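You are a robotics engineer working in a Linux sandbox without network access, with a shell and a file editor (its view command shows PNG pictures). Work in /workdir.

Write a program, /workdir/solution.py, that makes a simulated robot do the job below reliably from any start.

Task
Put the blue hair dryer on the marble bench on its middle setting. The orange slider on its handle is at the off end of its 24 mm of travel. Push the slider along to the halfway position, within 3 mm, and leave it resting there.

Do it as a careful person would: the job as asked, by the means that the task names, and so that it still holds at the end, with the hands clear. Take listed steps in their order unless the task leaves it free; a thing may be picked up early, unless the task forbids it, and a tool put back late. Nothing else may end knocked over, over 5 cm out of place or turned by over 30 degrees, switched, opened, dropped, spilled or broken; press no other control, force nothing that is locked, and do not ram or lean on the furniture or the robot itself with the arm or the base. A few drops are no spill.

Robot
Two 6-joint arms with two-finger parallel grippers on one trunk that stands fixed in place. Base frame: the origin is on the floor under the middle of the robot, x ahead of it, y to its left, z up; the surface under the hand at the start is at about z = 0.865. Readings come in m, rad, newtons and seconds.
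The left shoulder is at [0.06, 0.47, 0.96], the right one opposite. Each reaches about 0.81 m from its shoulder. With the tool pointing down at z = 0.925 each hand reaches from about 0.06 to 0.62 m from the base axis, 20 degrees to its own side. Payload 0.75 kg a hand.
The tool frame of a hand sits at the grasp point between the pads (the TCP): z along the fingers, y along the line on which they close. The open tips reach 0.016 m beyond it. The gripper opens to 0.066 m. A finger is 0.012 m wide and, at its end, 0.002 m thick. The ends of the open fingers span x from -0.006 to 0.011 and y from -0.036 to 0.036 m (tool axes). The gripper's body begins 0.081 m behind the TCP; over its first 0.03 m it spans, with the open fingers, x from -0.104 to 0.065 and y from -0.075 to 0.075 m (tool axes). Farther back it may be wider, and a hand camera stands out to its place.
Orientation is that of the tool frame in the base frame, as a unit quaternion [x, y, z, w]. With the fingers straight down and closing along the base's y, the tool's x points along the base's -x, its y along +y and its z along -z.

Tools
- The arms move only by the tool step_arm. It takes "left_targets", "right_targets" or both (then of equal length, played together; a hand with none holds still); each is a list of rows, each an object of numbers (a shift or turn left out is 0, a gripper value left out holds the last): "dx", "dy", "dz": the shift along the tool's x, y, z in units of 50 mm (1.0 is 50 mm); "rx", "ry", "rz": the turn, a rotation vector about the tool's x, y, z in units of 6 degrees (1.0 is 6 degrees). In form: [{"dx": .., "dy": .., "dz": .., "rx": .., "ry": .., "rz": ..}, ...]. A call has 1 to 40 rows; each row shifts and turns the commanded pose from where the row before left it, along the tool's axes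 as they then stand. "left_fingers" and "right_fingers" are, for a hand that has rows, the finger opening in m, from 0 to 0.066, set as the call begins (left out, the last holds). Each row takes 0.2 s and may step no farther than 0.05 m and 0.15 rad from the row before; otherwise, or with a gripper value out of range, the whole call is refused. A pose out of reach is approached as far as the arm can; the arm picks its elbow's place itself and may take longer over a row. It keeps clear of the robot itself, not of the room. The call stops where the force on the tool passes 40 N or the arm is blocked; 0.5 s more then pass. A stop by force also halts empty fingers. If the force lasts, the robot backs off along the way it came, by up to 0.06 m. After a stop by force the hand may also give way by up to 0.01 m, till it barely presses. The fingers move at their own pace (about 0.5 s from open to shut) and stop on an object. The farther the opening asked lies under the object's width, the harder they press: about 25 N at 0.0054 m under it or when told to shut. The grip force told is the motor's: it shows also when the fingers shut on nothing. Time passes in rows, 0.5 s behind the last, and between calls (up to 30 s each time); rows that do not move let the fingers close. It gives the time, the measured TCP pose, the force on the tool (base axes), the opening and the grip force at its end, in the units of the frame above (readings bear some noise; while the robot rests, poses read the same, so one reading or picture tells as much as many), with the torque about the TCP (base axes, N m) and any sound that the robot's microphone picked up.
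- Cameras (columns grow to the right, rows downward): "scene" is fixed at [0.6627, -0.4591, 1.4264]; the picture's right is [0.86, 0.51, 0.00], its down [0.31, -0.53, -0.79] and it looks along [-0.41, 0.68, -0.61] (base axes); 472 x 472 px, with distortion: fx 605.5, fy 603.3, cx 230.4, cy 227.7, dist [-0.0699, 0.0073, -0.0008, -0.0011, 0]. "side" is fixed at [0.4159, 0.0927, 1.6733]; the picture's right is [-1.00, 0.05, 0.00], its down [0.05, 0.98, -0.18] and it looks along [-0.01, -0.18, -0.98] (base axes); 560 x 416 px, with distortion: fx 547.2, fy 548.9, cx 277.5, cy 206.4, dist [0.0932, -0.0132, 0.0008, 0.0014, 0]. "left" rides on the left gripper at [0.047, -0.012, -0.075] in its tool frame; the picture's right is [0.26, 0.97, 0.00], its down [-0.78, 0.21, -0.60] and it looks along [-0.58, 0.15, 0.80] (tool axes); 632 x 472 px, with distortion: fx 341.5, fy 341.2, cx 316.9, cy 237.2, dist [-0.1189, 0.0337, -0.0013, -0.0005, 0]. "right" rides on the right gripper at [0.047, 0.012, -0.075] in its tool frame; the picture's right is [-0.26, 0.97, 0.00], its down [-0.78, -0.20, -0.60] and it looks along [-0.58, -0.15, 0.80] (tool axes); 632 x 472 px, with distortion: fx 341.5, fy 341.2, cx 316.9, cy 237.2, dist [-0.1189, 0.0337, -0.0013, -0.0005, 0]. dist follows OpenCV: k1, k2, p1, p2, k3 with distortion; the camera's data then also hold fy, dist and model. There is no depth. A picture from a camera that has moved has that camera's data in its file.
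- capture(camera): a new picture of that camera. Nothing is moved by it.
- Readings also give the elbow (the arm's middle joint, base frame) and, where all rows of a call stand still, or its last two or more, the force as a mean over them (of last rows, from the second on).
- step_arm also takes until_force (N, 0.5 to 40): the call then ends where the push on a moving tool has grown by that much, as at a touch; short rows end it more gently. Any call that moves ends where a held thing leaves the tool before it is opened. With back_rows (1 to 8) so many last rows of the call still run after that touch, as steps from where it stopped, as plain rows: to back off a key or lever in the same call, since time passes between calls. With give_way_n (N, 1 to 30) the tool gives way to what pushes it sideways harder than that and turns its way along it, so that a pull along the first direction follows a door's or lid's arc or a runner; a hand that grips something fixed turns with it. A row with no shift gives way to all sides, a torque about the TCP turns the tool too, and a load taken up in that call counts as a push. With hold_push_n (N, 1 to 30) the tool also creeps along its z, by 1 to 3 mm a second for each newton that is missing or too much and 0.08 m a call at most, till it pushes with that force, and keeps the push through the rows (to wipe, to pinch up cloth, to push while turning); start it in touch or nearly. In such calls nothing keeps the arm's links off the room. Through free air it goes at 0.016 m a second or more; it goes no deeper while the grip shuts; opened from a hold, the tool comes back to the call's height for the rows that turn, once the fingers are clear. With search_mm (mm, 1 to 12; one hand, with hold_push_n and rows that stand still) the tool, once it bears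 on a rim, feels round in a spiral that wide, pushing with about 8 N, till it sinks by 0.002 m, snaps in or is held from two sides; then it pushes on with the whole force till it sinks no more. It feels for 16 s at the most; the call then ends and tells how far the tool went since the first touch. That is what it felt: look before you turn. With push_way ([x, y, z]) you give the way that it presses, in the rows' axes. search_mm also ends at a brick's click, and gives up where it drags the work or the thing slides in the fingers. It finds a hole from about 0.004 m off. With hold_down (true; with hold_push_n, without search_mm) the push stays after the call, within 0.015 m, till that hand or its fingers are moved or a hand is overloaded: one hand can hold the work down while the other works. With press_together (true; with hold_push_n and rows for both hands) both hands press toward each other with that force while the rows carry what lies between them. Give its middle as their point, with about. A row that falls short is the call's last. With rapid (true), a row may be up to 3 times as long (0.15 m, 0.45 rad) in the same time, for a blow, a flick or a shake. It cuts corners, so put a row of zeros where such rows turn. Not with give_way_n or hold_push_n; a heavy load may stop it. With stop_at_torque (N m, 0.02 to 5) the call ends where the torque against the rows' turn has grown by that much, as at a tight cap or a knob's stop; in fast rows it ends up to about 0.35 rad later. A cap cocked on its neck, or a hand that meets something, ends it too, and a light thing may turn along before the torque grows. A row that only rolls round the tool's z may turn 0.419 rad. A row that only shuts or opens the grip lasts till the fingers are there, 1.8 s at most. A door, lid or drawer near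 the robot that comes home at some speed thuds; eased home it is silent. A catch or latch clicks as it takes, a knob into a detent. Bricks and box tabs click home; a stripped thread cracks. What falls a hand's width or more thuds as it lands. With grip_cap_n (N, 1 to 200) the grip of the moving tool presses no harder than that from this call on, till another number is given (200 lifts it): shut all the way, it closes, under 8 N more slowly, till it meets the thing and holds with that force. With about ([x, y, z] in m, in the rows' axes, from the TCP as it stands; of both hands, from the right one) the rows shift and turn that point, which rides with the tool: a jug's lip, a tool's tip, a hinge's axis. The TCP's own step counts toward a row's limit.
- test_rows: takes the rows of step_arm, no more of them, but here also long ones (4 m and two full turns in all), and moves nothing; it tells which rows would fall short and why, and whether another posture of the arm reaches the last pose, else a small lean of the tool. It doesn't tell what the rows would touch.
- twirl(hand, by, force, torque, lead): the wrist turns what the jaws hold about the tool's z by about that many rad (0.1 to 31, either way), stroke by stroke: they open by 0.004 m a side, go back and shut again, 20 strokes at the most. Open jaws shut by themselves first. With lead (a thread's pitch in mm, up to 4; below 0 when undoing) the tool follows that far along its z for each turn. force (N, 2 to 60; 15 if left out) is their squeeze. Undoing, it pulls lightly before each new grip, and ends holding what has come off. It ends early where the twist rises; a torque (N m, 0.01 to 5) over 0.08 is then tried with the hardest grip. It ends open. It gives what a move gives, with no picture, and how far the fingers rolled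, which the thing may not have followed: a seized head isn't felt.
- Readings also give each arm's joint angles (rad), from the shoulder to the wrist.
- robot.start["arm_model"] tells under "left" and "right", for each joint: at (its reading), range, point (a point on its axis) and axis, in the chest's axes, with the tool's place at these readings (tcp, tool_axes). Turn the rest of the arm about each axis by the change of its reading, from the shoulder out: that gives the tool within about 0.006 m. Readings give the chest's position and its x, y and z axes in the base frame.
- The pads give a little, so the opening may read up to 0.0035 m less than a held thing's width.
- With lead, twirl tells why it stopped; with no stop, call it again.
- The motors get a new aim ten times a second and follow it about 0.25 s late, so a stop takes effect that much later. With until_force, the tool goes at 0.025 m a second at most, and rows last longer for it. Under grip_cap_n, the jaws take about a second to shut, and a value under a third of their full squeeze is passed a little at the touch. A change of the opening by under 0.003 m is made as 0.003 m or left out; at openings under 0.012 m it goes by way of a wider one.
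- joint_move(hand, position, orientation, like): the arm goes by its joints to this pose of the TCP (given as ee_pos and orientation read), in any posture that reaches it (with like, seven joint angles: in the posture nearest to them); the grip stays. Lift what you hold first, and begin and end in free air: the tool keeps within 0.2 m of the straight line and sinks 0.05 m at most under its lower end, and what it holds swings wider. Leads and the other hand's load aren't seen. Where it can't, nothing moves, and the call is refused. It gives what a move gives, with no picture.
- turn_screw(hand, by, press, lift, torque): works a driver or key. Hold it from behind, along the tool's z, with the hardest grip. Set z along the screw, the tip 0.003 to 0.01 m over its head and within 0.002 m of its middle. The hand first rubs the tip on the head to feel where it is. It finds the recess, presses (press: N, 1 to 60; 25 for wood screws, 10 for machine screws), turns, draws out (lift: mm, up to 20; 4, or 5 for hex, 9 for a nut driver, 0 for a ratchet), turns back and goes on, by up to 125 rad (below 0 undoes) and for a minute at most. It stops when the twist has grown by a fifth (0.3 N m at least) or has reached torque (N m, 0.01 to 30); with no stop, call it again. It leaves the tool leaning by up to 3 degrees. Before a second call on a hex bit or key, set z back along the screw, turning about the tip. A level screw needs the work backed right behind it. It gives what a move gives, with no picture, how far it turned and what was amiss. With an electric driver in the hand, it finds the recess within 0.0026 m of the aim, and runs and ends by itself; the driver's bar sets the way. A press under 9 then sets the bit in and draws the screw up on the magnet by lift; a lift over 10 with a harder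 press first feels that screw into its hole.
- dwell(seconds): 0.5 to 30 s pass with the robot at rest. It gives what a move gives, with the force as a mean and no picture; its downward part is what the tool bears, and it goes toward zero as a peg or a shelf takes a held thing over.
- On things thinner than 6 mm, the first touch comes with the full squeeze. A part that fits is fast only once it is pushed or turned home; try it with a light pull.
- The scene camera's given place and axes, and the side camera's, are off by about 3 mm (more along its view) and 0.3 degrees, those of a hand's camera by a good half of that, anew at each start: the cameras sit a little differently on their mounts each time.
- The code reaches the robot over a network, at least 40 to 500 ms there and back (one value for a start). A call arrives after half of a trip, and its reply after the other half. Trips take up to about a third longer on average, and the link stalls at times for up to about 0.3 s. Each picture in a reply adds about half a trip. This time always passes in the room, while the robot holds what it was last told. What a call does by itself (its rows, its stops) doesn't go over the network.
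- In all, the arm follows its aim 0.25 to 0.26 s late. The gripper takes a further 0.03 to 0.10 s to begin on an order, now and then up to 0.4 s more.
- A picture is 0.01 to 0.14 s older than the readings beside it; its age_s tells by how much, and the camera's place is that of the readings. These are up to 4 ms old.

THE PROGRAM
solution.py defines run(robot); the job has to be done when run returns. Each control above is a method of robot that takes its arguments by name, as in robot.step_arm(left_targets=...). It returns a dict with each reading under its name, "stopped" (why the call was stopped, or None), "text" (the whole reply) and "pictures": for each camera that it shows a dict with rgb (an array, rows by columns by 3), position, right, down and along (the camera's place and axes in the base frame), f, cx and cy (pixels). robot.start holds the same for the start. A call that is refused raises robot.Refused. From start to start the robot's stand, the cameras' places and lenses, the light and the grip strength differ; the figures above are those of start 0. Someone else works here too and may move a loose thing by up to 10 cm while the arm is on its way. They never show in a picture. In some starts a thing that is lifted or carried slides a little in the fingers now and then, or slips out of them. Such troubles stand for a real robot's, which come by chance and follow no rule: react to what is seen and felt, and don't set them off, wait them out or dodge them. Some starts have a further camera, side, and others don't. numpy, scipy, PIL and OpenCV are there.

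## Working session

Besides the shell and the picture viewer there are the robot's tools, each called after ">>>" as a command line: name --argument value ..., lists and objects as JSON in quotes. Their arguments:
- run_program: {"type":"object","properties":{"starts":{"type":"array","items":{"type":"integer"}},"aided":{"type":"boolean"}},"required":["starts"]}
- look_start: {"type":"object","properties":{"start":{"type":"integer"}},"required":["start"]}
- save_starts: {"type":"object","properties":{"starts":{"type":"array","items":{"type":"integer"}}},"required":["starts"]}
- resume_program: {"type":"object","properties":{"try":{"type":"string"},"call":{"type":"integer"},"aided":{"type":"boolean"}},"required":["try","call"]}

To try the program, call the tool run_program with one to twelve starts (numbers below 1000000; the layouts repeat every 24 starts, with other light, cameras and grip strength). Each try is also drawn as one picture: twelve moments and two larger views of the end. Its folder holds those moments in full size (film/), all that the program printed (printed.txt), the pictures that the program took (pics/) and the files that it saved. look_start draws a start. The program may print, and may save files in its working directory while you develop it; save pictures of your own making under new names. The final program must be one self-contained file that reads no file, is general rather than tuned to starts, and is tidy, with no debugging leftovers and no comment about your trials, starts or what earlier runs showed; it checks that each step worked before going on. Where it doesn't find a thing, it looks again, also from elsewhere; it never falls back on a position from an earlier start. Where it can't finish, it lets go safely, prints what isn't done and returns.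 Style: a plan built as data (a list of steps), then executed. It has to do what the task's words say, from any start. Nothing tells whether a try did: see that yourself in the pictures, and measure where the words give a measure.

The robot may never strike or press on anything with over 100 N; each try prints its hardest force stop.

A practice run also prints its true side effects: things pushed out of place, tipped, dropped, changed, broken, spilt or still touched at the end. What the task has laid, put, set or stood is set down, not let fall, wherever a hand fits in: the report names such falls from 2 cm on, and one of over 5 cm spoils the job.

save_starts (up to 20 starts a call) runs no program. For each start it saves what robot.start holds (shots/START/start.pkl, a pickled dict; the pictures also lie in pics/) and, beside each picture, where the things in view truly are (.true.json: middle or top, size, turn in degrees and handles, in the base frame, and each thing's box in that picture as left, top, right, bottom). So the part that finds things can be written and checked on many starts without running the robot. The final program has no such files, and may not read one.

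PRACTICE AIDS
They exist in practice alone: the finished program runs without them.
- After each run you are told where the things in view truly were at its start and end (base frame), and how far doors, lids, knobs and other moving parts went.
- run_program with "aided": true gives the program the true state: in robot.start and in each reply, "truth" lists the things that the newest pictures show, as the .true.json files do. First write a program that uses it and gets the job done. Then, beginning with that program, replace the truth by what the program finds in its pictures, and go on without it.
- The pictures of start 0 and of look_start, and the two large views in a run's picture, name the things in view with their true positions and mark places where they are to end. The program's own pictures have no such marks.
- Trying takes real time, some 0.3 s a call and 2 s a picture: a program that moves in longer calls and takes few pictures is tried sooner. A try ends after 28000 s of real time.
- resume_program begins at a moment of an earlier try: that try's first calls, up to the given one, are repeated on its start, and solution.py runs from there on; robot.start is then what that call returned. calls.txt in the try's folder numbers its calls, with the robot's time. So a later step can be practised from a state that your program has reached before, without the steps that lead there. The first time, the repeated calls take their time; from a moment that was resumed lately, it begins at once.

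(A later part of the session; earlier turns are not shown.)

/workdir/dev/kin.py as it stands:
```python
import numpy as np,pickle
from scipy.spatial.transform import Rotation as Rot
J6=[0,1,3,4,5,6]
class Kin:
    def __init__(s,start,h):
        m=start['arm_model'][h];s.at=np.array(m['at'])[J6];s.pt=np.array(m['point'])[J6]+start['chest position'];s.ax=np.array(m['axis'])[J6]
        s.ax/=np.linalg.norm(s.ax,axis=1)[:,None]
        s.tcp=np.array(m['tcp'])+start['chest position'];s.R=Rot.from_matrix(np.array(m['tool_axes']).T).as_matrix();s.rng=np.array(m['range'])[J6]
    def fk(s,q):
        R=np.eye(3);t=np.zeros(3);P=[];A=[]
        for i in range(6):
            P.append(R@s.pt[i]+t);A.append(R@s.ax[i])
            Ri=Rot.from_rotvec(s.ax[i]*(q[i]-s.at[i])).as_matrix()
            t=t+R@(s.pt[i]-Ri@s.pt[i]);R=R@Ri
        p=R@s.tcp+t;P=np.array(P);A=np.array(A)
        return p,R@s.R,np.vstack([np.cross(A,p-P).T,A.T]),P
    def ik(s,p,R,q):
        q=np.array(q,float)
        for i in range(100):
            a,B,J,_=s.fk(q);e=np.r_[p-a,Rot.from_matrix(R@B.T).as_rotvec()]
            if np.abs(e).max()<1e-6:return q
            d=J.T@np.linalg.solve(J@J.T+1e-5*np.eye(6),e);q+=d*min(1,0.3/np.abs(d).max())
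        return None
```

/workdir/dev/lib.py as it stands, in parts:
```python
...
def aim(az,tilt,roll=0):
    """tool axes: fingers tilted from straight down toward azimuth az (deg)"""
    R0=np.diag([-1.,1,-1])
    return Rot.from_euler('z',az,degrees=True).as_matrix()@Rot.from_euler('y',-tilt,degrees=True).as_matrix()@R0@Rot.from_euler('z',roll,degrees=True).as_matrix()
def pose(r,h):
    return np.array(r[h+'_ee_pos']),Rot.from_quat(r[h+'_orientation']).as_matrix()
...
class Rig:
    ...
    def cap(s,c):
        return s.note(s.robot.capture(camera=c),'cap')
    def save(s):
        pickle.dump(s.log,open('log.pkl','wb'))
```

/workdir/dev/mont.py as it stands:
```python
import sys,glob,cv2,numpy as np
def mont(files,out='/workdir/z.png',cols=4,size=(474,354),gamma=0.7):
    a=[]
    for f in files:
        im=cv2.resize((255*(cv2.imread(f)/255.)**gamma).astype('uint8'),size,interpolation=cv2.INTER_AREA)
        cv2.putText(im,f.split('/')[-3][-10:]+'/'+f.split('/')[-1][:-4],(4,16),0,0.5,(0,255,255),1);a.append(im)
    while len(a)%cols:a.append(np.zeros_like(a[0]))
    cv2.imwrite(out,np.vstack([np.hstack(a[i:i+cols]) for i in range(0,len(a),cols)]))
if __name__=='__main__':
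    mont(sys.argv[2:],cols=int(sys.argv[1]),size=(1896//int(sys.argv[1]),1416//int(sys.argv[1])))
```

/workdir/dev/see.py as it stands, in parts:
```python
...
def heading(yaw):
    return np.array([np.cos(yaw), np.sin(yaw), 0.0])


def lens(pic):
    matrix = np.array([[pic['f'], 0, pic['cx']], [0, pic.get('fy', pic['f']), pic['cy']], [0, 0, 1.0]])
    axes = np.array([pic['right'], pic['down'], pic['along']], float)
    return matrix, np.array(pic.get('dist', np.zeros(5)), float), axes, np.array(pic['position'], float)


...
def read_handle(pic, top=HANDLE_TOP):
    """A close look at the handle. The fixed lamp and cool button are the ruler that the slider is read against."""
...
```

```bash
cd /workdir; python3 - <<'E'
import pickle
L=pickle.load(open('runs/007_start2/log.pkl','rb'))
for t,r,c in L[55:60]:
    print(t,list(r.keys()))
    print([ (x['name'],x.get('now')) for x in r.get('truth',[])])
print(L[56][1]['text'][:1500])
print(L[57][1]['text'][:1500])
E
cat runs/007_start2/calls.txt | tail -5 | cut -c1-200; cat dev/mount.py | head -50
```

```text
cap ['stopped', 'text', 'taken', 'truth', 'pictures']
[('hair dryer switch', 0.0077), ('hair dryer cool button', -0.0), ('hair dryer', None), ('hot towel cabinet switch', -0.0), ('hair dryer cord', None), ('heated roller', None), ('heated roller', None), ('heated roller', None), ('hot towel cabinet door', 0.0), ('hot towel cabinet', None), ('heated roller', None), ('heated roller set', None), ('heated roller set switch', -0.0), ('heated roller set lid', -0.0), ('heated roller', None), ('heated roller', None)]
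go ['stopped', 'text', 'time_s', 'left_ee_pos', 'left_orientation', 'left_ft_force', 'left_torque', 'left_grip_width', 'left_gripper_force', 'left_joint angles', 'left_elbow', 'right_ee_pos', 'right_orientation', 'right_ft_force', 'right_torque', 'right_grip_width', 'right_gripper_force', 'right_joint angles', 'right_elbow', "right joints allow a turn about the tool's z of", 'chest position', 'chest axes', 'truth', 'pictures']
[('hair dryer switch', 0.0092), ('hair dryer cool button', -0.0), ('hair dryer', None), ('hot towel cabinet switch', -0.0), ('hair dryer cord', None), ('heated roller', None), ('heated roller', None), ('heated roller', None), ('hot towel cabinet door', 0.0), ('hot towel cabinet', None), ('heated roller', None), ('heated roller set', None), ('heated roller set switch', -0.0), ('heated roller set lid', -0.0), ('heated roller', None), ('heated roller', None)]
cap ['stopped', 'text', 'taken', 'truth', 'pictures']
[('hair dryer switch', 0.0095), ('hair dryer cool button', -0.0), ('hair dryer', None), ('hot towel cabinet switch', -0.0), ('hair dryer cord', None), ('heated roller', None), ('heated roller', None), ('heated roller', None), ('hot towel cabinet door', 0.0), ('hot towel cabinet', None), ('heated roller', None), ('heated roller set', None), ('heated roller set switch', -0.0), ('heated roller set lid', -0.0), ('heated roller', None), ('heated roller', None)]
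go ['stopped', 'text', 'time_s', 'left_ee_pos', 'left_orientation', 'left_ft_force', 'left_torque', 'left_grip_width', 'left_gripper_force', 'left_joint angles', 'left_elbow', 'right_ee_pos', 'right_orientation', 'right_ft_force', 'right_torque', 'right_grip_width', 'right_gripper_force', 'right_joint angles', 'right_elbow', "right joints allow a turn about the tool's z of", 'chest position', 'chest axes', 'heard', 'truth', 'pictures']
[('hair dryer switch', 0.0117), ('hair dryer cool button', -0.0), ('hair dryer', None), ('hot towel cabinet switch', -0.0), ('hair dryer cord', None), ('heated roller', None), ('heated roller', None), ('heated roller', None), ('hot towel cabinet door', 0.0), ('hot towel cabinet', None), ('heated roller', None), ('heated roller set', None), ('heated roller set switch', -0.0), ('heated roller set lid', -0.0), ('heated roller', None), ('heated roller', None)]
cap ['stopped', 'text', 'taken', 'truth', 'pictures']
[('hair dryer switch', 0.0118), ('hair dryer cool button', -0.0), ('hair dryer', None), ('hot towel cabinet switch', -0.0), ('hair dryer cord', None), ('heated roller', None), ('heated roller', None), ('heated roller', None), ('hot towel cabinet door', 0.0), ('hot towel cabinet', None), ('heated roller', None), ('heated roller set', None), ('heated roller set switch', -0.0), ('heated roller set lid', -0.0), ('heated roller', None), ('heated roller', None)]
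time_s: 50.5
left_ee_pos: [0.2697, 0.3009, 1.0912]
left_orientation: [-0.001, 1.0, 0.001, -0.004]
left_ft_force: [2.4, -1.7, 0.2]
left_torque: [0.01, 0.0, 0.02]
left_grip_width: 0.0659
left_gripper_force: 0.2
left_joint angles: [0.675, -0.286, 0.0, 1.77, 0.003, 1.667, 0.677]
left_elbow: [0.0379, 0.4871, 1.265]
right_ee_pos: [0.5999, -0.0146, 0.9348]
right_orientation: [0.901, -0.005, 0.433, -0.007]
right_ft_force: [-16.7, -16.9, 4.7]
right_torque: [0.26, -0.26, 0.18]
right_grip_width: 0.017
right_gripper_force: 33.4
right_joint angles: [0.869, 1.107, 0.0, 0.403, -0.735, 1.079, -2.093]
right_elbow: [0.25, -0.2451, 1.0411]
right joints allow a turn about the tool's z of: [5.061, -0.873]
chest position: [-0.0004, -0.0, 0.9601]
chest axes: [[1.0, 0.0, 0.0001], [0.0, 1.0, -0.0001], [-0.0001, 0.0001, 1.0]]
taken
64 55.3 s capture
65 57.0 s step_arm
66 57.2 s capture
67 58.9 s step_arm
68 59.1 s capture
import sys;sys.path.insert(0,'dev')
from lib import *
import cv2
for s in range(0,14):
    d=pickle.load(open(f'shots/{s}/start.pkl','rb'))
    for h in ['right']:
        p,R=pose(d,h);c=d['pictures'][h]
        g=cv2.cvtColor(c['rgb'],cv2.COLOR_RGB2GRAY).astype(float);H,W=g.shape
        m=(g<0.55*np.median(g[:H//4])).astype('uint8');m=cv2.morphologyEx(m,cv2.MORPH_OPEN,np.ones((3,3)))
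        n,l,st,_=cv2.connectedComponentsWithStats(m);m=np.isin(l,np.where(st[:,4]>8000)[0])&(m>0)
        out=[]
        for half,w in((slice(int(W*.25),int(W*.45)),(.2,-1)),(slice(int(W*.55),int(W*.8)),(-.7,-1))):
            mm=np.zeros_like(m);mm[int(H*.2):int(H*.5),half]=1;y,x=np.nonzero(m&mm);i=np.argmax(w[0]*x+w[1]*y)
            K=np.array([[c['f'],0,c['cx']],[0,c['fy'],c['cy']],[0,0,1]]);u=cv2.undistortPoints(np.array([[[x[i],y[i]]]],float),K,np.array(c['dist']))[0,0]
            v=R.T@(u[0]*c['right']+u[1]*c['down']+c['along']);o=R.T@(c['position']-p);out.append((x[i],y[i],np.round((o+v*(0.016-o[2])/v[2])[:2]*1e3,1)))
        print(s,(H,W),c['f'],c['cx'],c['cy'],np.round(R.T@(c['position']-p)*1e3,1),np.round(R.T@c['along'],3),*[f'{a} {b} {q}' for a,b,q in out],d['pictures']['scene']['rgb'].shape)
```

```bash
cd /workdir; cat > dev/e6.py <<'E'
PRESS=0.022
CORNER=np.array([-0.006,0,0.016])
def run(robot):
    g=Rig(robot);out=open('out.txt','w')
    def P(*a): print(*a,file=out,flush=True)
    sw=np.array(g.truth['hair dryer switch']['centre'])
    h='right' if sw[1]<0 else 'left'; sg=1 if h=='right' else -1
    o='left' if h=='right' else 'right'
    def go(*a,**k): return g.go(h,*a,show=False,**k)
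    def tip():
        p,R=pose(g.r,h);return p+R@CORNER
    def rep(s=None):
        T=g.truth;p,R=pose(g.r,h)
        P('err',np.round((p-g.cmd[h][0])*1e3,1),'tip',np.round(tip()*1e3,1),*(() if s is None else ('rel',np.round((tip()-s.slider)*1e3,1),'see',round(s.setting*1e3,1))),'true',round(T['hair dryer switch']['now']*1e3,1),T['hair dryer cool button']['centre'][:2],T['hair dryer']['yaw'],'F',g.r[h+'_ft_force'],g.r.get('heard',''),g.r['stopped'] or '',*[l[:60] for l in g.r['text'].split('\n') if 'reach' in l])
    def look():
        s=read_handle(g.cap(h)['pictures'][h]);rep(s)
        return s
    g.go(o,[0.27,0.30*sg,1.09],step=0.04,show=False)
    go([0.38,-0.10*sg,1.07],aim(0,30,0))
    go(None,aim(0,30,-90*sg),turn=0.14)
    go(None,aim(0,30,-179*sg),turn=0.14)
    R=aim(20*sg,52,180)
    go(sw+[-0.012,0,0.07],R,**{h+'_fingers':0.040},tail=1)
    s=look()
    for dz,gain in((0.025,1),(0.014,1)):
        e=s.slider+[0.0,0,dz]-tip()
        go(g.cmd[h][0]+e*gain,R,step=0.008,tail=1);s=look() or s
    e=s.slider+[0.0,0,0]-tip();e[2]=0
    go(g.cmd[h][0]+e,tail=3,**{h+'_fingers':0.0});look()
    p=g.cmd[h][0].copy();p[2]=s.slider[2]+0.004-(R@CORNER)[2]-0.007-PRESS
    go(p,step=0.004,tail=1);look()
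    n=0
    for i in range(30):
        go(g.cmd[h][0]+0.002*heading(s.yaw));rep()
        if i%6==5: g.cap(h)
        if g.truth['hair dryer switch']['now']>0.0235:n+=1
        if n>7 or g.r['stopped']:break
    p=pose(g.r,h)[0];go(p,step=0.004,tail=1);look()
    go(g.cmd[h][0]+[-0.01,0,0.04],step=0.01,**{h+'_fingers':0.04});look()
    g.save()
E
cat dev/lib.py dev/see.py dev/e6.py > solution.py
```

```text
(no output)
```

>>> run_program --starts '[2,0]' --aided true

```text
start 2: the program ran to its end; ended at 52 s after 49 calls; force stops 0; side effects: none; picture: runs/008_start2/film.png
truly, at the start (base frame, m): hair dryer switch middle [0.573, -0.025, 0.926], slid to 0.0 (shut 0.0, open 0.024); hair straightener switch middle [0.589, -0.337, 0.903], turned to -0.0 degrees (shut 0.0, open 18.0); hair dryer cool button middle [0.624, -0.025, 0.924], slid to -0.0 (shut 0.0, open 0.003); hair straightener middle [0.59, -0.445, 0.882], turned -90.0 degrees; hair dryer middle [0.623, -0.06, 0.907], turned -90.0 degrees; hair straightener jaw middle [0.59, -0.495, 0.905], turned to -0.0 degrees (shut 0.0, open 10.0); wax disc middle [0.705, -0.4, 0.886], turned -90.0 degrees; heated roller set switch middle [0.769, -0.262, 0.909], turned to -0.0 degrees (shut 0.0, open 18.0); wax disc middle [0.705, -0.4, 0.872], turned -90.0 degrees; hot towel cabinet switch middle [0.678, 0.075, 0.93], turned to -0.0 degrees (shut 0.0, open 18.0); wax disc middle [0.705, -0.447, 0.872], turned -90.0 degrees; white flannel middle [0.606, 0.297, 0.868], its own corners [[0.528, 0.381, 0.868], [0.523, 0.224, 0.869], [0.68, 0.217, 0.87], [0.685, 0.373, 0.869]], 100% lying open
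truly, at the end (base frame, m): hair dryer switch middle [0.603, -0.032, 0.926], slid to 0.024 (shut 0.0, open 0.024); hair dryer cool button middle [0.63, -0.031, 0.924], slid to -0.0 (shut 0.0, open 0.003); hair dryer middle [0.63, -0.066, 0.907], turned -87.0 degrees; hot towel cabinet switch middle [0.678, 0.075, 0.93], turned to -0.0 degrees (shut 0.0, open 18.0); hair dryer cord middle [0.808, -0.021, 0.888]; heated roller middle [0.822, -0.096, 0.939], turned -90.0 degrees; heated roller middle [0.822, -0.138, 0.939], turned -10.0 degrees; hot towel cabinet door middle [0.69, 0.239, 0.974], turned to 0.0 degrees (shut 0.0, open 105.0); hot towel cabinet middle [0.811, 0.21, 0.97], turned -90.0 degrees; heated roller middle [0.822, -0.18, 0.939], turned 70.0 degrees; heated roller middle [0.878, -0.096, 0.939], turned -50.0 degrees; heated roller set middle [0.835, -0.18, 0.921], turned -90.0 degrees; heated roller set lid middle [0.849, -0.18, 0.983], turned to -0.0 degrees (shut 0.0, open 98.0); heated roller set switch middle [0.769, -0.262, 0.909], turned to -0.0 degrees (shut 0.0, open 18.0); heated roller middle [0.878, -0.138, 0.939], turned 30.0 degrees; heated roller middle [0.822, -0.222, 0.939], turned 150.0 degrees
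truly, parts that move: hair dryer switch slides from 0 (shut) to 24 (open) mm: 0 at the start, 0 to 24 on the way, 24 at the end; hair straightener switch turns from 0 (shut) to 18 (open) degrees: -0 at the start, -0 to -0 on the way, -0 at the end; hair dryer cool button slides from 0 (shut) to 3 (open) mm: -0 at the start, -0 to -0 on the way, -0 at the end; hair straightener jaw turns from 0 (shut) to 10 (open) degrees: -0 at the start, -0 to -0 on the way, -0 at the end; heated roller set switch turns from 0 (shut) to 18 (open) degrees: -0 at the start, -0 to -0 on the way, -0 at the end; hot towel cabinet switch turns from 0 (shut) to 18 (open) degrees: -0 at the start, -0 to -0 on the way, -0 at the end; hot towel cabinet door turns from 0 (shut) to 105 (open) degrees: 0 at the start, 0 to 0 on the way, 0 at the end; heated roller set lid turns from 0 (shut) to 98 (open) degrees: -0 at the start, -0 to -0 on the way, -0 at the end

start 0: the program ran to its end; ended at 46 s after 53 calls; force stops 0; side effects: none; picture: runs/008_start0/film.png
truly, at the start (base frame, m): hair dryer switch middle [0.523, -0.025, 0.926], slid to 0.0 (shut 0.0, open 0.024); hair dryer cool button middle [0.574, -0.025, 0.924], slid to -0.0 (shut 0.0, open 0.003); hot towel cabinet switch middle [0.628, 0.075, 0.93], turned to -0.0 degrees (shut 0.0, open 18.0); hair straightener switch middle [0.539, -0.337, 0.903], turned to -0.0 degrees (shut 0.0, open 18.0); white flannel middle [0.556, 0.297, 0.868], its own corners [[0.478, 0.381, 0.868], [0.473, 0.224, 0.869], [0.63, 0.217, 0.87], [0.635, 0.373, 0.869]], 100% lying open; hot towel cabinet door middle [0.64, 0.239, 0.974], turned to 0.0 degrees (shut 0.0, open 105.0); hair dryer middle [0.573, -0.06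, 0.907], turned -90.0 degrees; hair straightener middle [0.54, -0.445, 0.882], turned -90.0 degrees; hair straightener jaw middle [0.54, -0.495, 0.905], turned to -0.0 degrees (shut 0.0, open 10.0); heated roller set switch middle [0.719, -0.262, 0.909], turned to -0.0 degrees (shut 0.0, open 18.0); wax disc middle [0.655, -0.4, 0.886], turned -90.0 degrees; hot towel cabinet middle [0.761, 0.21, 0.97], turned -90.0 degrees; wax disc middle [0.655, -0.4, 0.872], turned -90.0 degrees
truly, at the end (base frame, m): hair dryer switch middle [0.528, -0.047, 0.926], slid to 0.0 (shut 0.0, open 0.024); hair dryer cool button middle [0.579, -0.042, 0.924], slid to -0.0 (shut 0.0, open 0.003); hair dryer middle [0.582, -0.077, 0.907], turned -84.0 degrees; hot towel cabinet switch middle [0.628, 0.075, 0.93], turned to -0.0 degrees (shut 0.0, open 18.0); hair dryer cord middle [0.757, -0.024, 0.888]; heated roller middle [0.772, -0.096, 0.939], turned -90.0 degrees; heated roller middle [0.772, -0.138, 0.939], turned -10.0 degrees; hot towel cabinet door middle [0.64, 0.239, 0.974], turned to 0.0 degrees (shut 0.0, open 105.0); heated roller middle [0.772, -0.18, 0.939], turned 70.0 degrees; hot towel cabinet middle [0.761, 0.21, 0.97], turned -90.0 degrees; heated roller middle [0.828, -0.096, 0.939], turned -50.0 degrees; heated roller set middle [0.785, -0.18, 0.921], turned -90.0 degrees; heated roller set lid middle [0.799, -0.18, 0.983], turned to -0.0 degrees (shut 0.0, open 98.0); heated roller set switch middle [0.719, -0.262, 0.909], turned to -0.0 degrees (shut 0.0, open 18.0); heated roller middle [0.772, -0.222, 0.939], turned 150.0 degrees; heated roller middle [0.828, -0.138, 0.939], turned 30.0 degrees
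truly, parts that move: hair dryer switch slides from 0 (shut) to 24 (open) mm: 0 at the start, 0 to 0.6 on the way, 0 at the end; hair dryer cool button slides from 0 (shut) to 3 (open) mm: -0 at the start, -0 to 0.5 on the way, -0 at the end; hot towel cabinet switch turns from 0 (shut) to 18 (open) degrees: -0 at the start, -0 to -0 on the way, -0 at the end; hair straightener switch turns from 0 (shut) to 18 (open) degrees: -0 at the start, -0 to -0 on the way, -0 at the end; hot towel cabinet door turns from 0 (shut) to 105 (open) degrees: 0 at the start, 0 to 0 on the way, 0 at the end; hair straightener jaw turns from 0 (shut) to 10 (open) degrees: -0 at the start, -0 to -0 on the way, -0 at the end; heated roller set switch turns from 0 (shut) to 18 (open) degrees: -0 at the start, -0 to -0 on the way, -0 at the end; heated roller set lid turns from 0 (shut) to 98 (open) degrees: -0 at the start, -0 to -0 on the way, -0 at the end
```

```bash
cd /workdir; cat runs/008_start2/out.txt; echo; head -24 runs/008_start0/out.txt; ls runs/008_start0/pics/*.png runs/008_start2/pics/*.png | tr '\n' ' '; python3 dev/mont.py 4 $(ls runs/008_start0/pics/*right.png | tail -n +3 | head -6) $(ls runs/008_start2/pics/*right.png | tail -n +3| head -6)
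```

```text
err [-1.5 -2.1 -0.9] tip [567.8 -24.2 980.4] rel [-1.1 -9.  54.6] see -0.1 true 0.0 [0.624, -0.025] -90.0 F [-11.5, -11.4, -0.3]  
err [ 0.8 -2.7  0.6] tip [571.3 -15.8 952.4] rel [ 2.1  1.7 27.7] see -0.0 true 0.0 [0.624, -0.025] -90.0 F [-10.6, -12.5, 1.2]  
err [ 2.1 -1.5  5.4] tip [570.6 -16.2 943.7] rel [ 1.6  2.1 18.9] see 0.1 true 0.0 [0.624, -0.025] -90.0 F [4.9, 5.4, 5.4]  
err [ 1.4  0.4 -1.6] tip [568.2 -16.4 936.6] true 0.0 [0.624, -0.025] -90.0 F [7.3, 7.7, 2.8]  
err [ 3.9  3.1 26.8] tip [571.2 -13.3 926.9] true 0.3 [0.624, -0.026] -89.0 F [1.4, 4.6, 14.3]  
err [ 2.   3.1 26.7] tip [571.3 -13.3 926.8] true 0.3 [0.624, -0.026] -89.0 F [-13.3, -12.1, 11.9]  
err [ 0.4  3.6 26.4] tip [571.7 -12.8 926.5] true 0.5 [0.624, -0.026] -89.0 F [-16.9, -15.4, 11.5]  
err [-0.4  4.7 26.3] tip [572.9 -11.7 926.4] true 0.5 [0.624, -0.026] -89.0 F [-16.7, -15.6, 11.3]  
err [-0.9  5.8 25.8] tip [574.4 -10.6 925.9] true 0.6 [0.624, -0.026] -89.0 F [-14.1, -11.7, 10.7]  
err [-2.2  6.4 25.7] tip [575.1 -10.  925.8] true 0.5 [0.624, -0.026] -89.0 F [-14.1, -10.7, 10.9]  
err [-2.7  7.5 25.4] tip [576.6  -9.  925.5] true 0.6 [0.624, -0.026] -89.0 F [-18.5, -15.7, 10.9]  
err [-3.8  8.4 25.1] tip [577.4  -8.1 925.2] true 0.6 [0.624, -0.026] -89.0 F [-18.0, -16.1, 10.5]  
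err [-4.3  8.6 25. ] tip [578.9  -7.8 925.1] true 1.3 [0.624, -0.026] -89.0 F [-17.8, -14.4, 10.5]  
err [-3.9  8.9 25.1] tip [581.4  -7.6 925.2] true 3.6 [0.624, -0.026] -89.0 F [-16.8, -11.9, 10.1]  
err [-2.7  8.9 25.1] tip [584.6  -7.6 925.2] true 6.9 [0.624, -0.026] -89.0 F [-14.2, -12.0, 9.7]  
err [-3.1  9.1 25.4] tip [586.2  -7.5 925.5] true 8.6 [0.624, -0.026] -89.0 F [-13.8, -11.1, 9.0]  
err [-2.2  8.9 25.5] tip [589.1  -7.7 925.6] true 11.5 [0.624, -0.026] -89.0 F [-11.8, -9.8, 8.4] click 
err [-3.1  8.9 25.2] tip [590.2  -7.7 925.3] true 12.2 [0.624, -0.026] -89.0 F [-16.4, -13.7, 8.8]  
err [-3.8  9.5 25.2] tip [591.4  -7.2 925.3] true 12.6 [0.624, -0.026] -89.0 F [-20.5, -15.0, 9.5]  
err [-5.2  9.9 25.2] tip [592.   -6.8 925.3] true 13.0 [0.624, -0.026] -89.0 F [-19.5, -15.1, 10.5]  
err [-5.   9.7 25.4] tip [594.3  -7.  925.5] true 15.3 [0.624, -0.026] -89.0 F [-15.5, -11.2, 10.1]  
err [-3.6  9.8 25.4] tip [597.7  -7.  925.5] true 18.5 [0.624, -0.026] -89.0 F [-17.3, -12.7, 8.9]  
err [-4.   9.6 25.3] tip [599.3  -7.2 925.4] true 20.4 [0.624, -0.026] -89.0 F [-14.6, -11.3, 8.5]  
err [-2.8  9.8 25.4] tip [602.6  -7.  925.5] true 23.4 [0.624, -0.026] -89.0 F [-12.0, -8.4, 8.8] click 
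err [-4.  10.  25.3] tip [603.3  -6.9 925.4] true 24.0 [0.624, -0.026] -89.0 F [-18.5, -14.7, 9.7]  
err [-5.5 10.3 25.2] tip [603.8  -6.6 925.3] true 24.0 [0.624, -0.026] -89.0 F [-20.5, -16.1, 10.6]  
err [-6.6 11.1 25.2] tip [604.7  -5.9 925.3] true 24.0 [0.624, -0.026] -89.0 F [-20.5, -16.3, 10.3]  
err [-6.5 12.  24.9] tip [606.7  -5.  925. ] true 24.0 [0.624, -0.026] -89.0 F [-21.0, -15.8, 9.7]  
err [-7.2 12.8 24.6] tip [608.1  -4.2 924.7] true 24.0 [0.624, -0.026] -89.0 F [-21.9, -15.1, 10.3]  
err [-7.5 13.  24.4] tip [609.7  -4.1 924.5] true 24.0 [0.625, -0.026] -90.0 F [-21.8, -15.1, 9.2]  
err [-7.5 13.6 24.4] tip [611.7  -3.4 924.5] true 24.0 [0.627, -0.026] -90.0 F [-21.6, -15.4, 9.5]  
err [-7.6 13.9 24.7] tip [613.6  -3.2 924.8] true 24.0 [0.629, -0.025] -90.0 F [-21.9, -15.1, 9.8]  
err [ 0.6 -0.8  0.2] tip [613.8  -4.6 924.6] true 24.0 [0.629, -0.026] -89.0 F [-21.7, -23.1, -1.9]  
err [  1.3  -0.7 -33.9] tip [604.1  -5.1 930.2] true 24.0 [0.63, -0.031] -87.0 F [0.0, -0.1, -7.4]  

err [-3.6 -2.1  2.3] tip [515.6 -24.2 983.6] rel [-5.2  2.8 54.8] see -0.3 true 0.0 [0.574, -0.025] -90.0 F [-12.2, -15.4, -1.5]  
err [-0.8  1.4 10.3] tip [523.8 -23.3 962. ] rel [ 2.8  3.7 33.5] see -0.2 true 0.0 [0.574, -0.025] -90.0 F [2.1, 3.5, 6.1]  
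err [-0.2  1.   8.9] tip [521.6 -27.3 941.1] rel [ 1.1 -0.4 13.1] see -0.2 true 0.0 [0.574, -0.025] -90.0 F [2.8, 4.1, 5.9]  
err [0.7 0.3 6.2] tip [521.5 -27.6 938.4] true 0.0 [0.574, -0.025] -90.0 F [2.8, 4.2, 4.8]  
err [ 3.   2.6 23.2] tip [524.1 -25.  926.4] true 0.0 [0.574, -0.025] -90.0 F [-0.4, -0.9, 11.3]  
err [ 1.   2.9 23.2] tip [524.1 -24.7 926.4] true 0.0 [0.574, -0.025] -90.0 F [-3.8, -3.2, 11.0]  
err [ 0.8  2.2 23.2] tip [525.9 -25.3 926.5] true 0.0 [0.574, -0.025] -90.0 F [-9.5, -9.4, 10.2]  
err [ 3.   0.3 21.7] tip [530.1 -27.3 925. ] true -0.0 [0.574, -0.025] -90.0 F [-5.4, -9.1, 8.3]  
err [ 1.4  0.5 21.6] tip [530.5 -27.  924.8] true 0.0 [0.574, -0.025] -90.0 F [-9.6, -10.9, 9.4]  
err [ 0.5  0.9 21.5] tip [531.5 -26.5 924.7] true 0.5 [0.574, -0.025] -90.0 F [-13.6, -17.9, 9.4]  
err [-0.4  1.5 21. ] tip [532.6 -25.9 924.2] true 0.5 [0.574, -0.025] -90.0 F [-14.3, -16.9, 10.4]  
err [-1.   2.3 20.7] tip [534.  -25.  923.9] true 0.5 [0.574, -0.025] -90.0 F [-14.7, -15.1, 10.1]  
err [-1.1  3.5 20.7] tip [535.9 -23.7 923.9] true 0.6 [0.574, -0.025] -90.0 F [-13.1, -14.3, 8.9]  
err [-1.3  4.5 20.6] tip [537.7 -22.6 923.8] true 0.6 [0.574, -0.025] -90.0 F [-13.0, -13.8, 8.2]  
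err [-1.7  3.8 19.4] tip [539.3 -23.2 922.6] true 0.2 [0.574, -0.025] -90.0 F [-12.0, -12.1, 9.7]  
err [-2.5  4.2 19.2] tip [540.5 -22.8 922.4] true 0.5 [0.574, -0.025] -90.0 F [-16.2, -15.7, 9.4]  
err [-2.6  5.2 18.9] tip [542.3 -21.7 922. ] true 0.5 [0.574, -0.025] -90.0 F [-14.4, -15.2, 8.1]  
err [-3.6  5.6 18.3] tip [543.3 -21.3 921.4] true 0.5 [0.574, -0.025] -90.0 F [-15.1, -14.8, 9.1]  
err [-4.8  6.  18.2] tip [544.1 -20.8 921.3] true 0.6 [0.574, -0.025] -90.0 F [-14.3, -13.3, 8.9]  
err [-4.4  6.3 17.7] tip [546.5 -20.4 920.8] true 0.6 [0.574, -0.025] -90.0 F [-15.9, -14.6, 7.9]  
err [-4.6  6.8 17.3] tip [548.3 -19.9 920.4] true 0.6 [0.574, -0.025] -90.0 F [-16.1, -14.6, 6.9]  
err [-4.1  7.2 16.6] tip [550.8 -19.4 919.7] true 0.6 [0.574, -0.025] -90.0 F [-13.8, -12.7, 6.3]  
err [-4.4  7.1 16.2] tip [552.5 -19.5 919.3] true 0.6 [0.574, -0.025] -90.0 F [-13.6, -13.1, 6.6]  
err [-4.4  7.2 15.9] tip [554.5 -19.3 919. ] true 0.5 [0.574, -0.025] -90.0 F [-13.3, -12.4, 6.6]  
runs/008_start0/pics/000_left.png runs/008_start0/pics/000_right.png runs/008_start0/pics/000_scene.png runs/008_start0/pics/000_side.png runs/008_start0/pics/007_right.png runs/008_start0/pics/010_right.png runs/008_start0/pics/012_right.png runs/008_start0/pics/014_right.png runs/008_start0/pics/017_right.png runs/008_start0/pics/024_right.png runs/008_start0/pics/032_right.png runs/008_start0/pics/040_right.png runs/008_start0/pics/048_right.png runs/008_start0/pics/056_right.png runs/008_start0/pics/058_right.png runs/008_start0/pics/061_right.png runs/008_start2/pics/000_left.png runs/008_start2/pics/000_right.png runs/008_start2/pics/000_scene.png runs/008_start2/pics/000_side.png runs/008_start2/pics/008_right.png runs/008_start2/pics/010_right.png runs/008_start2/pics/012_right.png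 runs/008_start2/pics/015_right.png runs/008_start2/pics/017_right.png runs/008_start2/pics/025_right.png runs/008_start2/pics/033_right.png runs/008_start2/pics/041_right.png runs/008_start2/pics/049_right.png runs/008_start2/pics/055_right.png runs/008_start2/pics/058_right.png 
```

View /workdir/z.png

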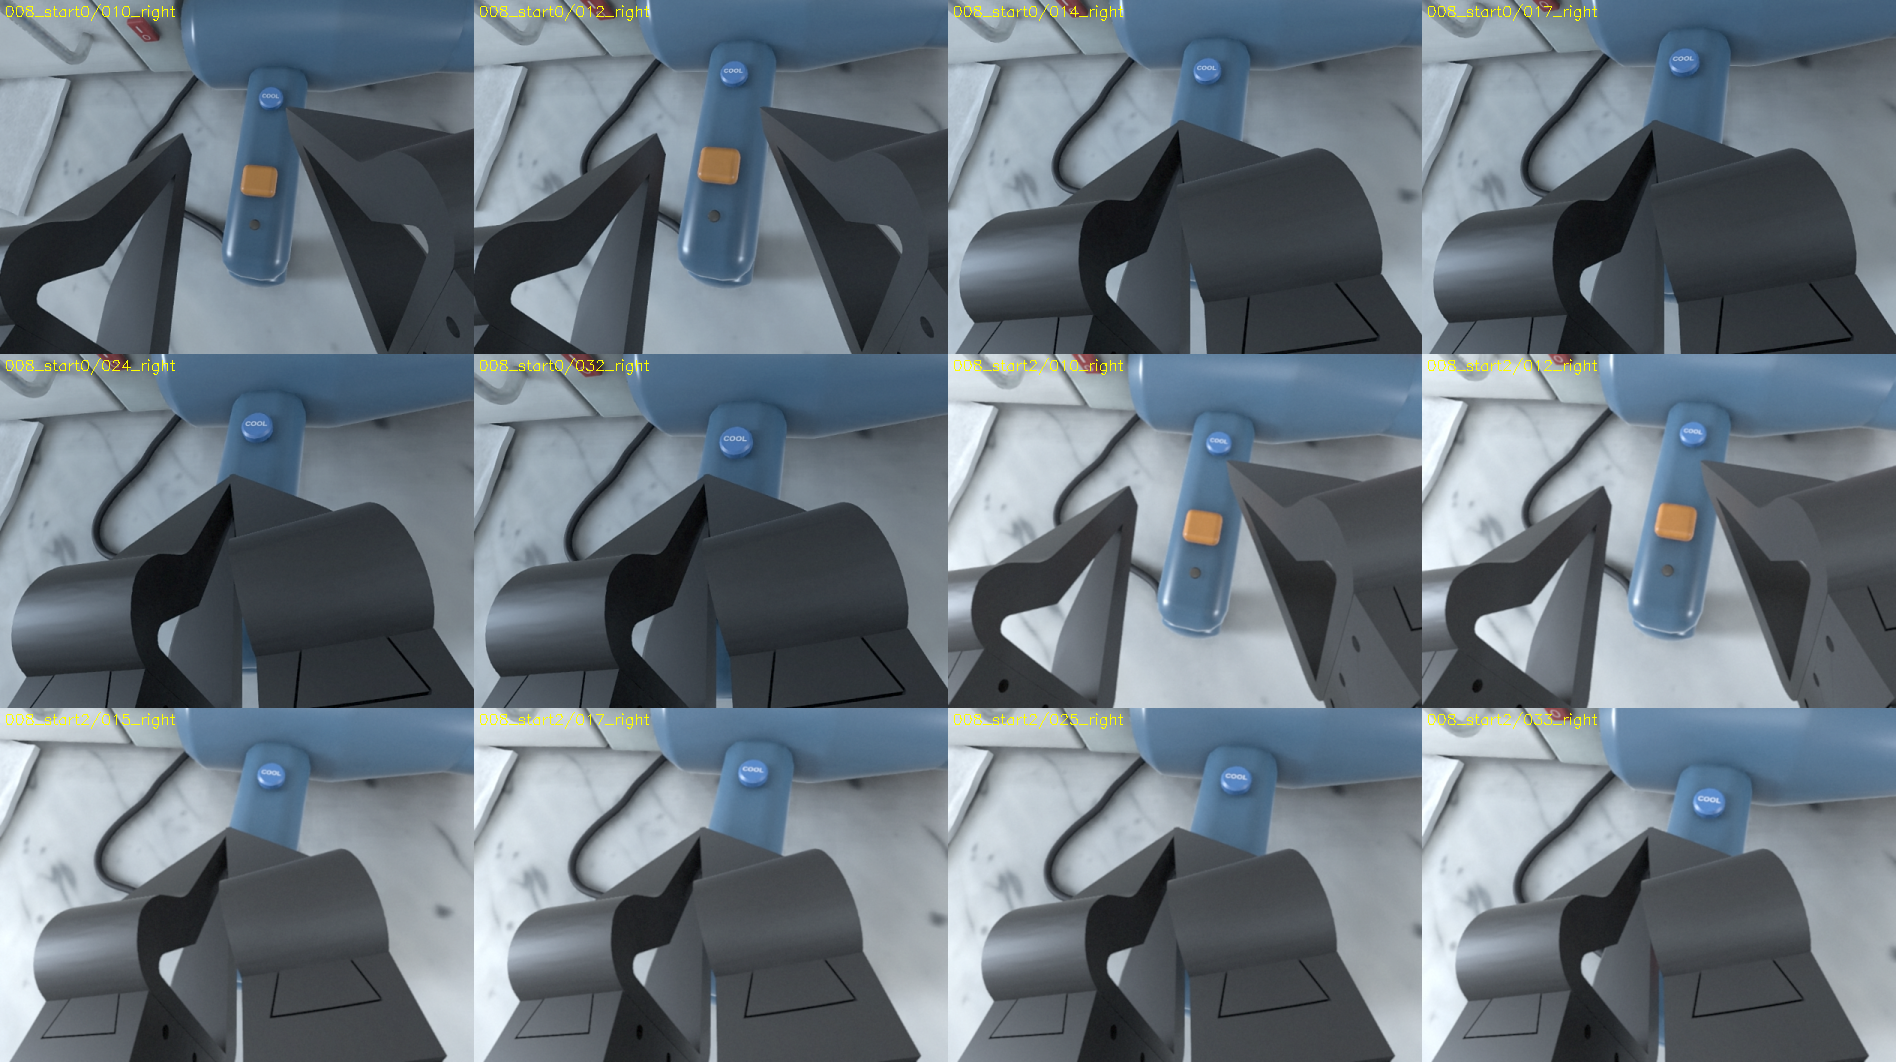

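```bash
cd /workdir; python3 - <<'E'
import sys;sys.path.insert(0,'dev')
from kin import *
from lib import *
st=pickle.load(open('shots/2/start.pkl','rb'))
K=Kin(st,'right');print(K.rng); print(st['arm_model']['right']['point'])
for run,rng in (('007_start2',slice(-12,None)),('008_start2',slice(-9,None)),('008_start2',slice(0,16))):
  L=pickle.load(open(f'runs/{run}/log.pkl','rb'));print(run)
  for t,r,c in L[rng]:
    if t!='go':continue
    q=np.array(r['right_joint angles'])[J6];p,R=c['right'];qc=K.ik(p,R,q);pm,Rm=pose(r,'right');qm=K.ik(pm,Rm,q)
    print(r['time_s'],'q',q,'cmd-meas',None if qc is None or qm is None else np.round((qc-qm)*1e3),np.round((pm-p)*1e3,1),r['right_ft_force'],'tilt %.1f'%np.degrees(np.arccos(-Rm[2,2])))
E
```

```text
[[-3.0543  3.0543]
 [-1.8151  1.2217]
 [ 0.0349  3.1067]
 [-3.0543  3.0543]
 [-1.8326  2.1991]
 [-3.0543  3.0543]]
[[0.06, -0.47, -0.048], [0.06, -0.47, 0.0], [0.06, -0.47, 0.0], [0.1485, -0.3912, 0.282], [0.2978, -0.2583, 0.2754], [0.3725, -0.1919, 0.2721], [0.3714, -0.1929, 0.1674]]
007_start2
50.5 q [ 0.869  1.107  0.403 -0.735  1.079 -2.093] cmd-meas [-11.  32. -20.  14.  10. -15.] [-3.6  5.3 16.7] [-16.7, -16.9, 4.7] tilt 51.3
51.7 q [ 0.866  1.131  0.353 -0.726  1.094 -2.115] cmd-meas [-10.  35. -26.  16.  13. -14.] [-2.9  4.8 17. ] [-14.7, -14.0, 4.9] tilt 51.4
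53.1 q [ 0.86   1.15   0.305 -0.705  1.119 -2.143] cmd-meas None [-3.9  4.3 18.5] [-20.0, -22.1, 5.0] tilt 50.9
55.1 q [ 0.862  1.227  0.194 -0.688  1.18  -2.182] cmd-meas None [ -2.3  -2.  -16.5] [-1.6, 0.9, -4.1] tilt 49.5
57.0 q [ 0.862  1.21   0.192 -0.702  1.175 -2.183] cmd-meas None [ 0.5 -2.1 -1.2] [-0.8, -0.4, 2.7] tilt 51.1
58.9 q [ 0.866  1.161  0.239 -0.682  1.203 -2.206] cmd-meas None [  3.  -5. -51.] [-2.3, -4.6, -2.1] tilt 49.2
008_start2
44.2 q [ 0.801  0.848  0.916 -0.651  0.571 -2.302] cmd-meas [-20.  31.   4.   8.   7.  -1.] [-7.2 12.8 24.6] [-21.9, -15.1, 10.3] tilt 54.3
45.4 q [ 0.799  0.857  0.901 -0.642  0.578 -2.314] cmd-meas [-20.  30.   5.   3.   5.   2.] [-7.5 13.  24.4] [-21.8, -15.1, 9.2] tilt 54.1
46.3 q [ 0.796  0.864  0.887 -0.632  0.581 -2.327] cmd-meas [-20.  29.   6.   2.   7.   2.] [-7.5 13.6 24.4] [-21.6, -15.4, 9.5] tilt 54.2
47.2 q [ 0.794  0.873  0.871 -0.625  0.586 -2.337] cmd-meas [-21.  28.  11.   1.   1.   4.] [-7.6 13.9 24.7] [-21.9, -15.1, 9.8] tilt 54.1
49.7 q [ 0.799  0.904  0.787 -0.576  0.681 -2.384] cmd-meas [ 1. -2.  7. -6. -8.  6.] [ 0.6 -0.8  0.2] [-21.7, -23.1, -1.9] tilt 51.8
51.8 q [ 0.813  0.897  0.759 -0.548  0.761 -2.428] cmd-meas [  0. -54.  11.   5.  -9.  -1.] [  1.3  -0.7 -33.9] [0.0, -0.1, -7.4] tilt 49.6
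008_start2
1.9 q [0.728 0.202 1.401 0.    1.553 0.724] cmd-meas [ 0. -1.  1. -1. -2.  1.] [-0.1  0.   0.1] [-3.1, -2.2, -2.9] tilt 0.7
3.6 q [ 1.031  0.234  1.314 -0.45   1.339  1.075] cmd-meas [  2.  11. -10.  -6.  -8.   9.] [-2.1 -4.   0.9] [-9.1, -13.4, -7.2] tilt 29.5
6.7 q [ 1.035  0.241  1.306 -0.459  1.337 -0.475] cmd-meas [ -0.   6.  -2.   0.  -4. -13.] [-0.9 -1.5  1.9] [-0.4, -2.0, 0.9] tilt 30.0
9.8 q [ 1.037  0.241  1.304 -0.463  1.337 -2.03 ] cmd-meas [ -3.   3.   1.   4.  -7. -10.] [-1.2 -0.8  2. ] [-2.4, -5.5, -0.4] tilt 30.1
12.1 q [ 0.838  0.651  1.066 -0.627  0.689 -2.311] cmd-meas [ -1.   5.  -6.  -2. -10.  -2.] [-1.5 -2.1 -0.9] [-11.5, -11.4, -0.3] tilt 51.5
14.2 q [ 0.845  0.705  1.066 -0.682  0.648 -2.244] cmd-meas [ 3.  3. -3.  0. -6.  2.] [ 0.8 -2.7  0.6] [-10.6, -12.5, 1.2] tilt 51.8
16.0 q [ 0.845  0.707  1.098 -0.719  0.614 -2.199] cmd-meas [ 3.  4.  8. -3. -8.  7.] [ 2.1 -1.5  5.4] [4.9, 5.4, 5.4] tilt 52.3
17.8 q [ 0.845  0.707  1.115 -0.719  0.602 -2.199] cmd-meas [  2.  -8.  11. -11.  -4.  16.] [ 1.4  0.4 -1.6] [7.3, 7.7, 2.8] tilt 51.7
21.0 q [ 0.846  0.719  1.154 -0.833  0.538 -2.073] cmd-meas [ 1. 27. 22. -2. -4. 15.] [ 3.9  3.1 26.8] [1.4, 4.6, 14.3] tilt 54.3
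22.1 q [ 0.846  0.719  1.154 -0.831  0.536 -2.08 ] cmd-meas [-2. 32. 13.  2. -3. 14.] [ 2.   3.1 26.7] [-13.3, -12.1, 11.9] tilt 54.2
23.1 q [ 0.845  0.721  1.148 -0.826  0.536 -2.086] cmd-meas [-4. 34.  8.  4. -2.  8.] [ 0.4  3.6 26.4] [-16.9, -15.4, 11.5] tilt 54.2
```

```bash
cd /workdir; python3 dev/mount.py | cut -c1-200 | head -14; python3 - <<'E'
import sys;sys.path.insert(0,'dev')
from lib import *
from see import *
rows=[]
for s in range(0,6):
    d=pickle.load(open(f'shots/{s}/start.pkl','rb'));row=[]
    for h in ['left','right']:
        p,R=pose(d,h);c=d['pictures'][h];K,dist,ax,eye=lens(c)
        for sy in(-1,1):
            P=np.array([[8.5,sy*33.8,16],[-6,sy*33,16]])/1e3@R.T+p
            px=cv2.projectPoints((P-eye)@ax.T,np.zeros(3),np.zeros(3),K,dist)[0][:,0]
            x,y=np.round(px[0]).astype(int)
            im=c['rgb'][y-35:y+25,x-45:x+45,::-1];im=cv2.resize((255*(im/255.)**.6).astype('uint8'),None,fx=4,fy=4,interpolation=cv2.INTER_CUBIC)
            for q in px:cv2.circle(im,tuple(np.round((q-[x-45,y-35]+.5)*4).astype(int).tolist()),3,(0,0,255),-1)
            row.append(im)
    rows.append(np.hstack(row))
cv2.imwrite('z.png',np.vstack(rows))
E
```

```text
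0 (472, 632) 341.5 316.9 237.2 [ 46.9  12.  -75.6] [-0.577 -0.152  0.802] 203 189 [  7.8 -34.4] 429 132 [ 8.2 34. ] (472, 472, 3)
1 (472, 632) 341.5 316.9 237.2 [ 46.7  13.3 -75.8] [-0.576 -0.152  0.803] 206 192 [  6.5 -32.7] 425 137 [ 6.9 34.1] (472, 472, 3)
2 (472, 632) 341.5 316.9 237.2 [ 47.9  12.3 -75.8] [-0.574 -0.152  0.804] 203 186 [  9.9 -33.7] 417 132 [10.3 31. ] (472, 472, 3)
3 (472, 632) 341.5 316.9 237.2 [ 46.6  12.8 -75.8] [-0.576 -0.153  0.803] 205 183 [  9.3 -32.2] 426 127 [ 9.6 34. ] (472, 472, 3)
4 (472, 632) 341.5 316.9 237.2 [ 46.5  12.5 -75.6] [-0.576 -0.153  0.803] 202 183 [  9.4 -33.4] 432 124 [10.1 35.4] (472, 472, 3)
5 (472, 632) 341.5 316.9 237.2 [ 47.2  13.  -75.5] [-0.578 -0.153  0.801] 205 191 [  7.1 -33.2] 427 136 [ 7.4 34.2] (472, 472, 3)
6 (472, 632) 341.5 316.9 237.2 [ 46.9  13.2 -75.8] [-0.576 -0.155  0.803] 207 183 [  9.3 -31.6] 424 129 [ 9.4 33.6] (472, 472, 3)
7 (472, 632) 341.5 316.9 237.2 [ 47.8  12.8 -75.9] [-0.576 -0.154  0.802] 211 186 [  8.9 -31.1] 426 132 [ 9.3 33.8] (472, 472, 3)
8 (472, 632) 341.5 316.9 237.2 [ 46.8  12.9 -75.6] [-0.577 -0.154  0.802] 211 188 [  7.3 -31.1] 431 133 [ 7.8 35.2] (472, 472, 3)
9 (472, 632) 341.5 316.9 237.2 [ 46.6  13.  -75.9] [-0.576 -0.152  0.803] 209 186 [  7.9 -31.2] 435 129 [ 8.4 36.8] (472, 472, 3)
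10 (472, 632) 341.5 316.9 237.2 [ 47.   13.3 -75.6] [-0.578 -0.152  0.802] 207 195 [  5.3 -32.9] 433 139 [ 5.9 36.2] (472, 472, 3)
11 (472, 632) 341.5 316.9 237.2 [ 46.7  12.8 -75.6] [-0.579 -0.153  0.801] 204 186 [  8.2 -33. ] 426 131 [ 8.3 33.9] (472, 472, 3)
12 (472, 632) 341.5 316.9 237.2 [ 46.3  12.8 -75.8] [-0.576 -0.153  0.803] 195 180 [ 10.7 -34.8] 426 119 [11.4 34.3] (472, 472, 3)
13 (472, 632) 341.5 316.9 237.2 [ 47.4  12.3 -75.6] [-0.578 -0.152  0.802] 204 183 [  9.9 -32.9] 432 124 [10.7 35.4] (472, 472, 3)
```

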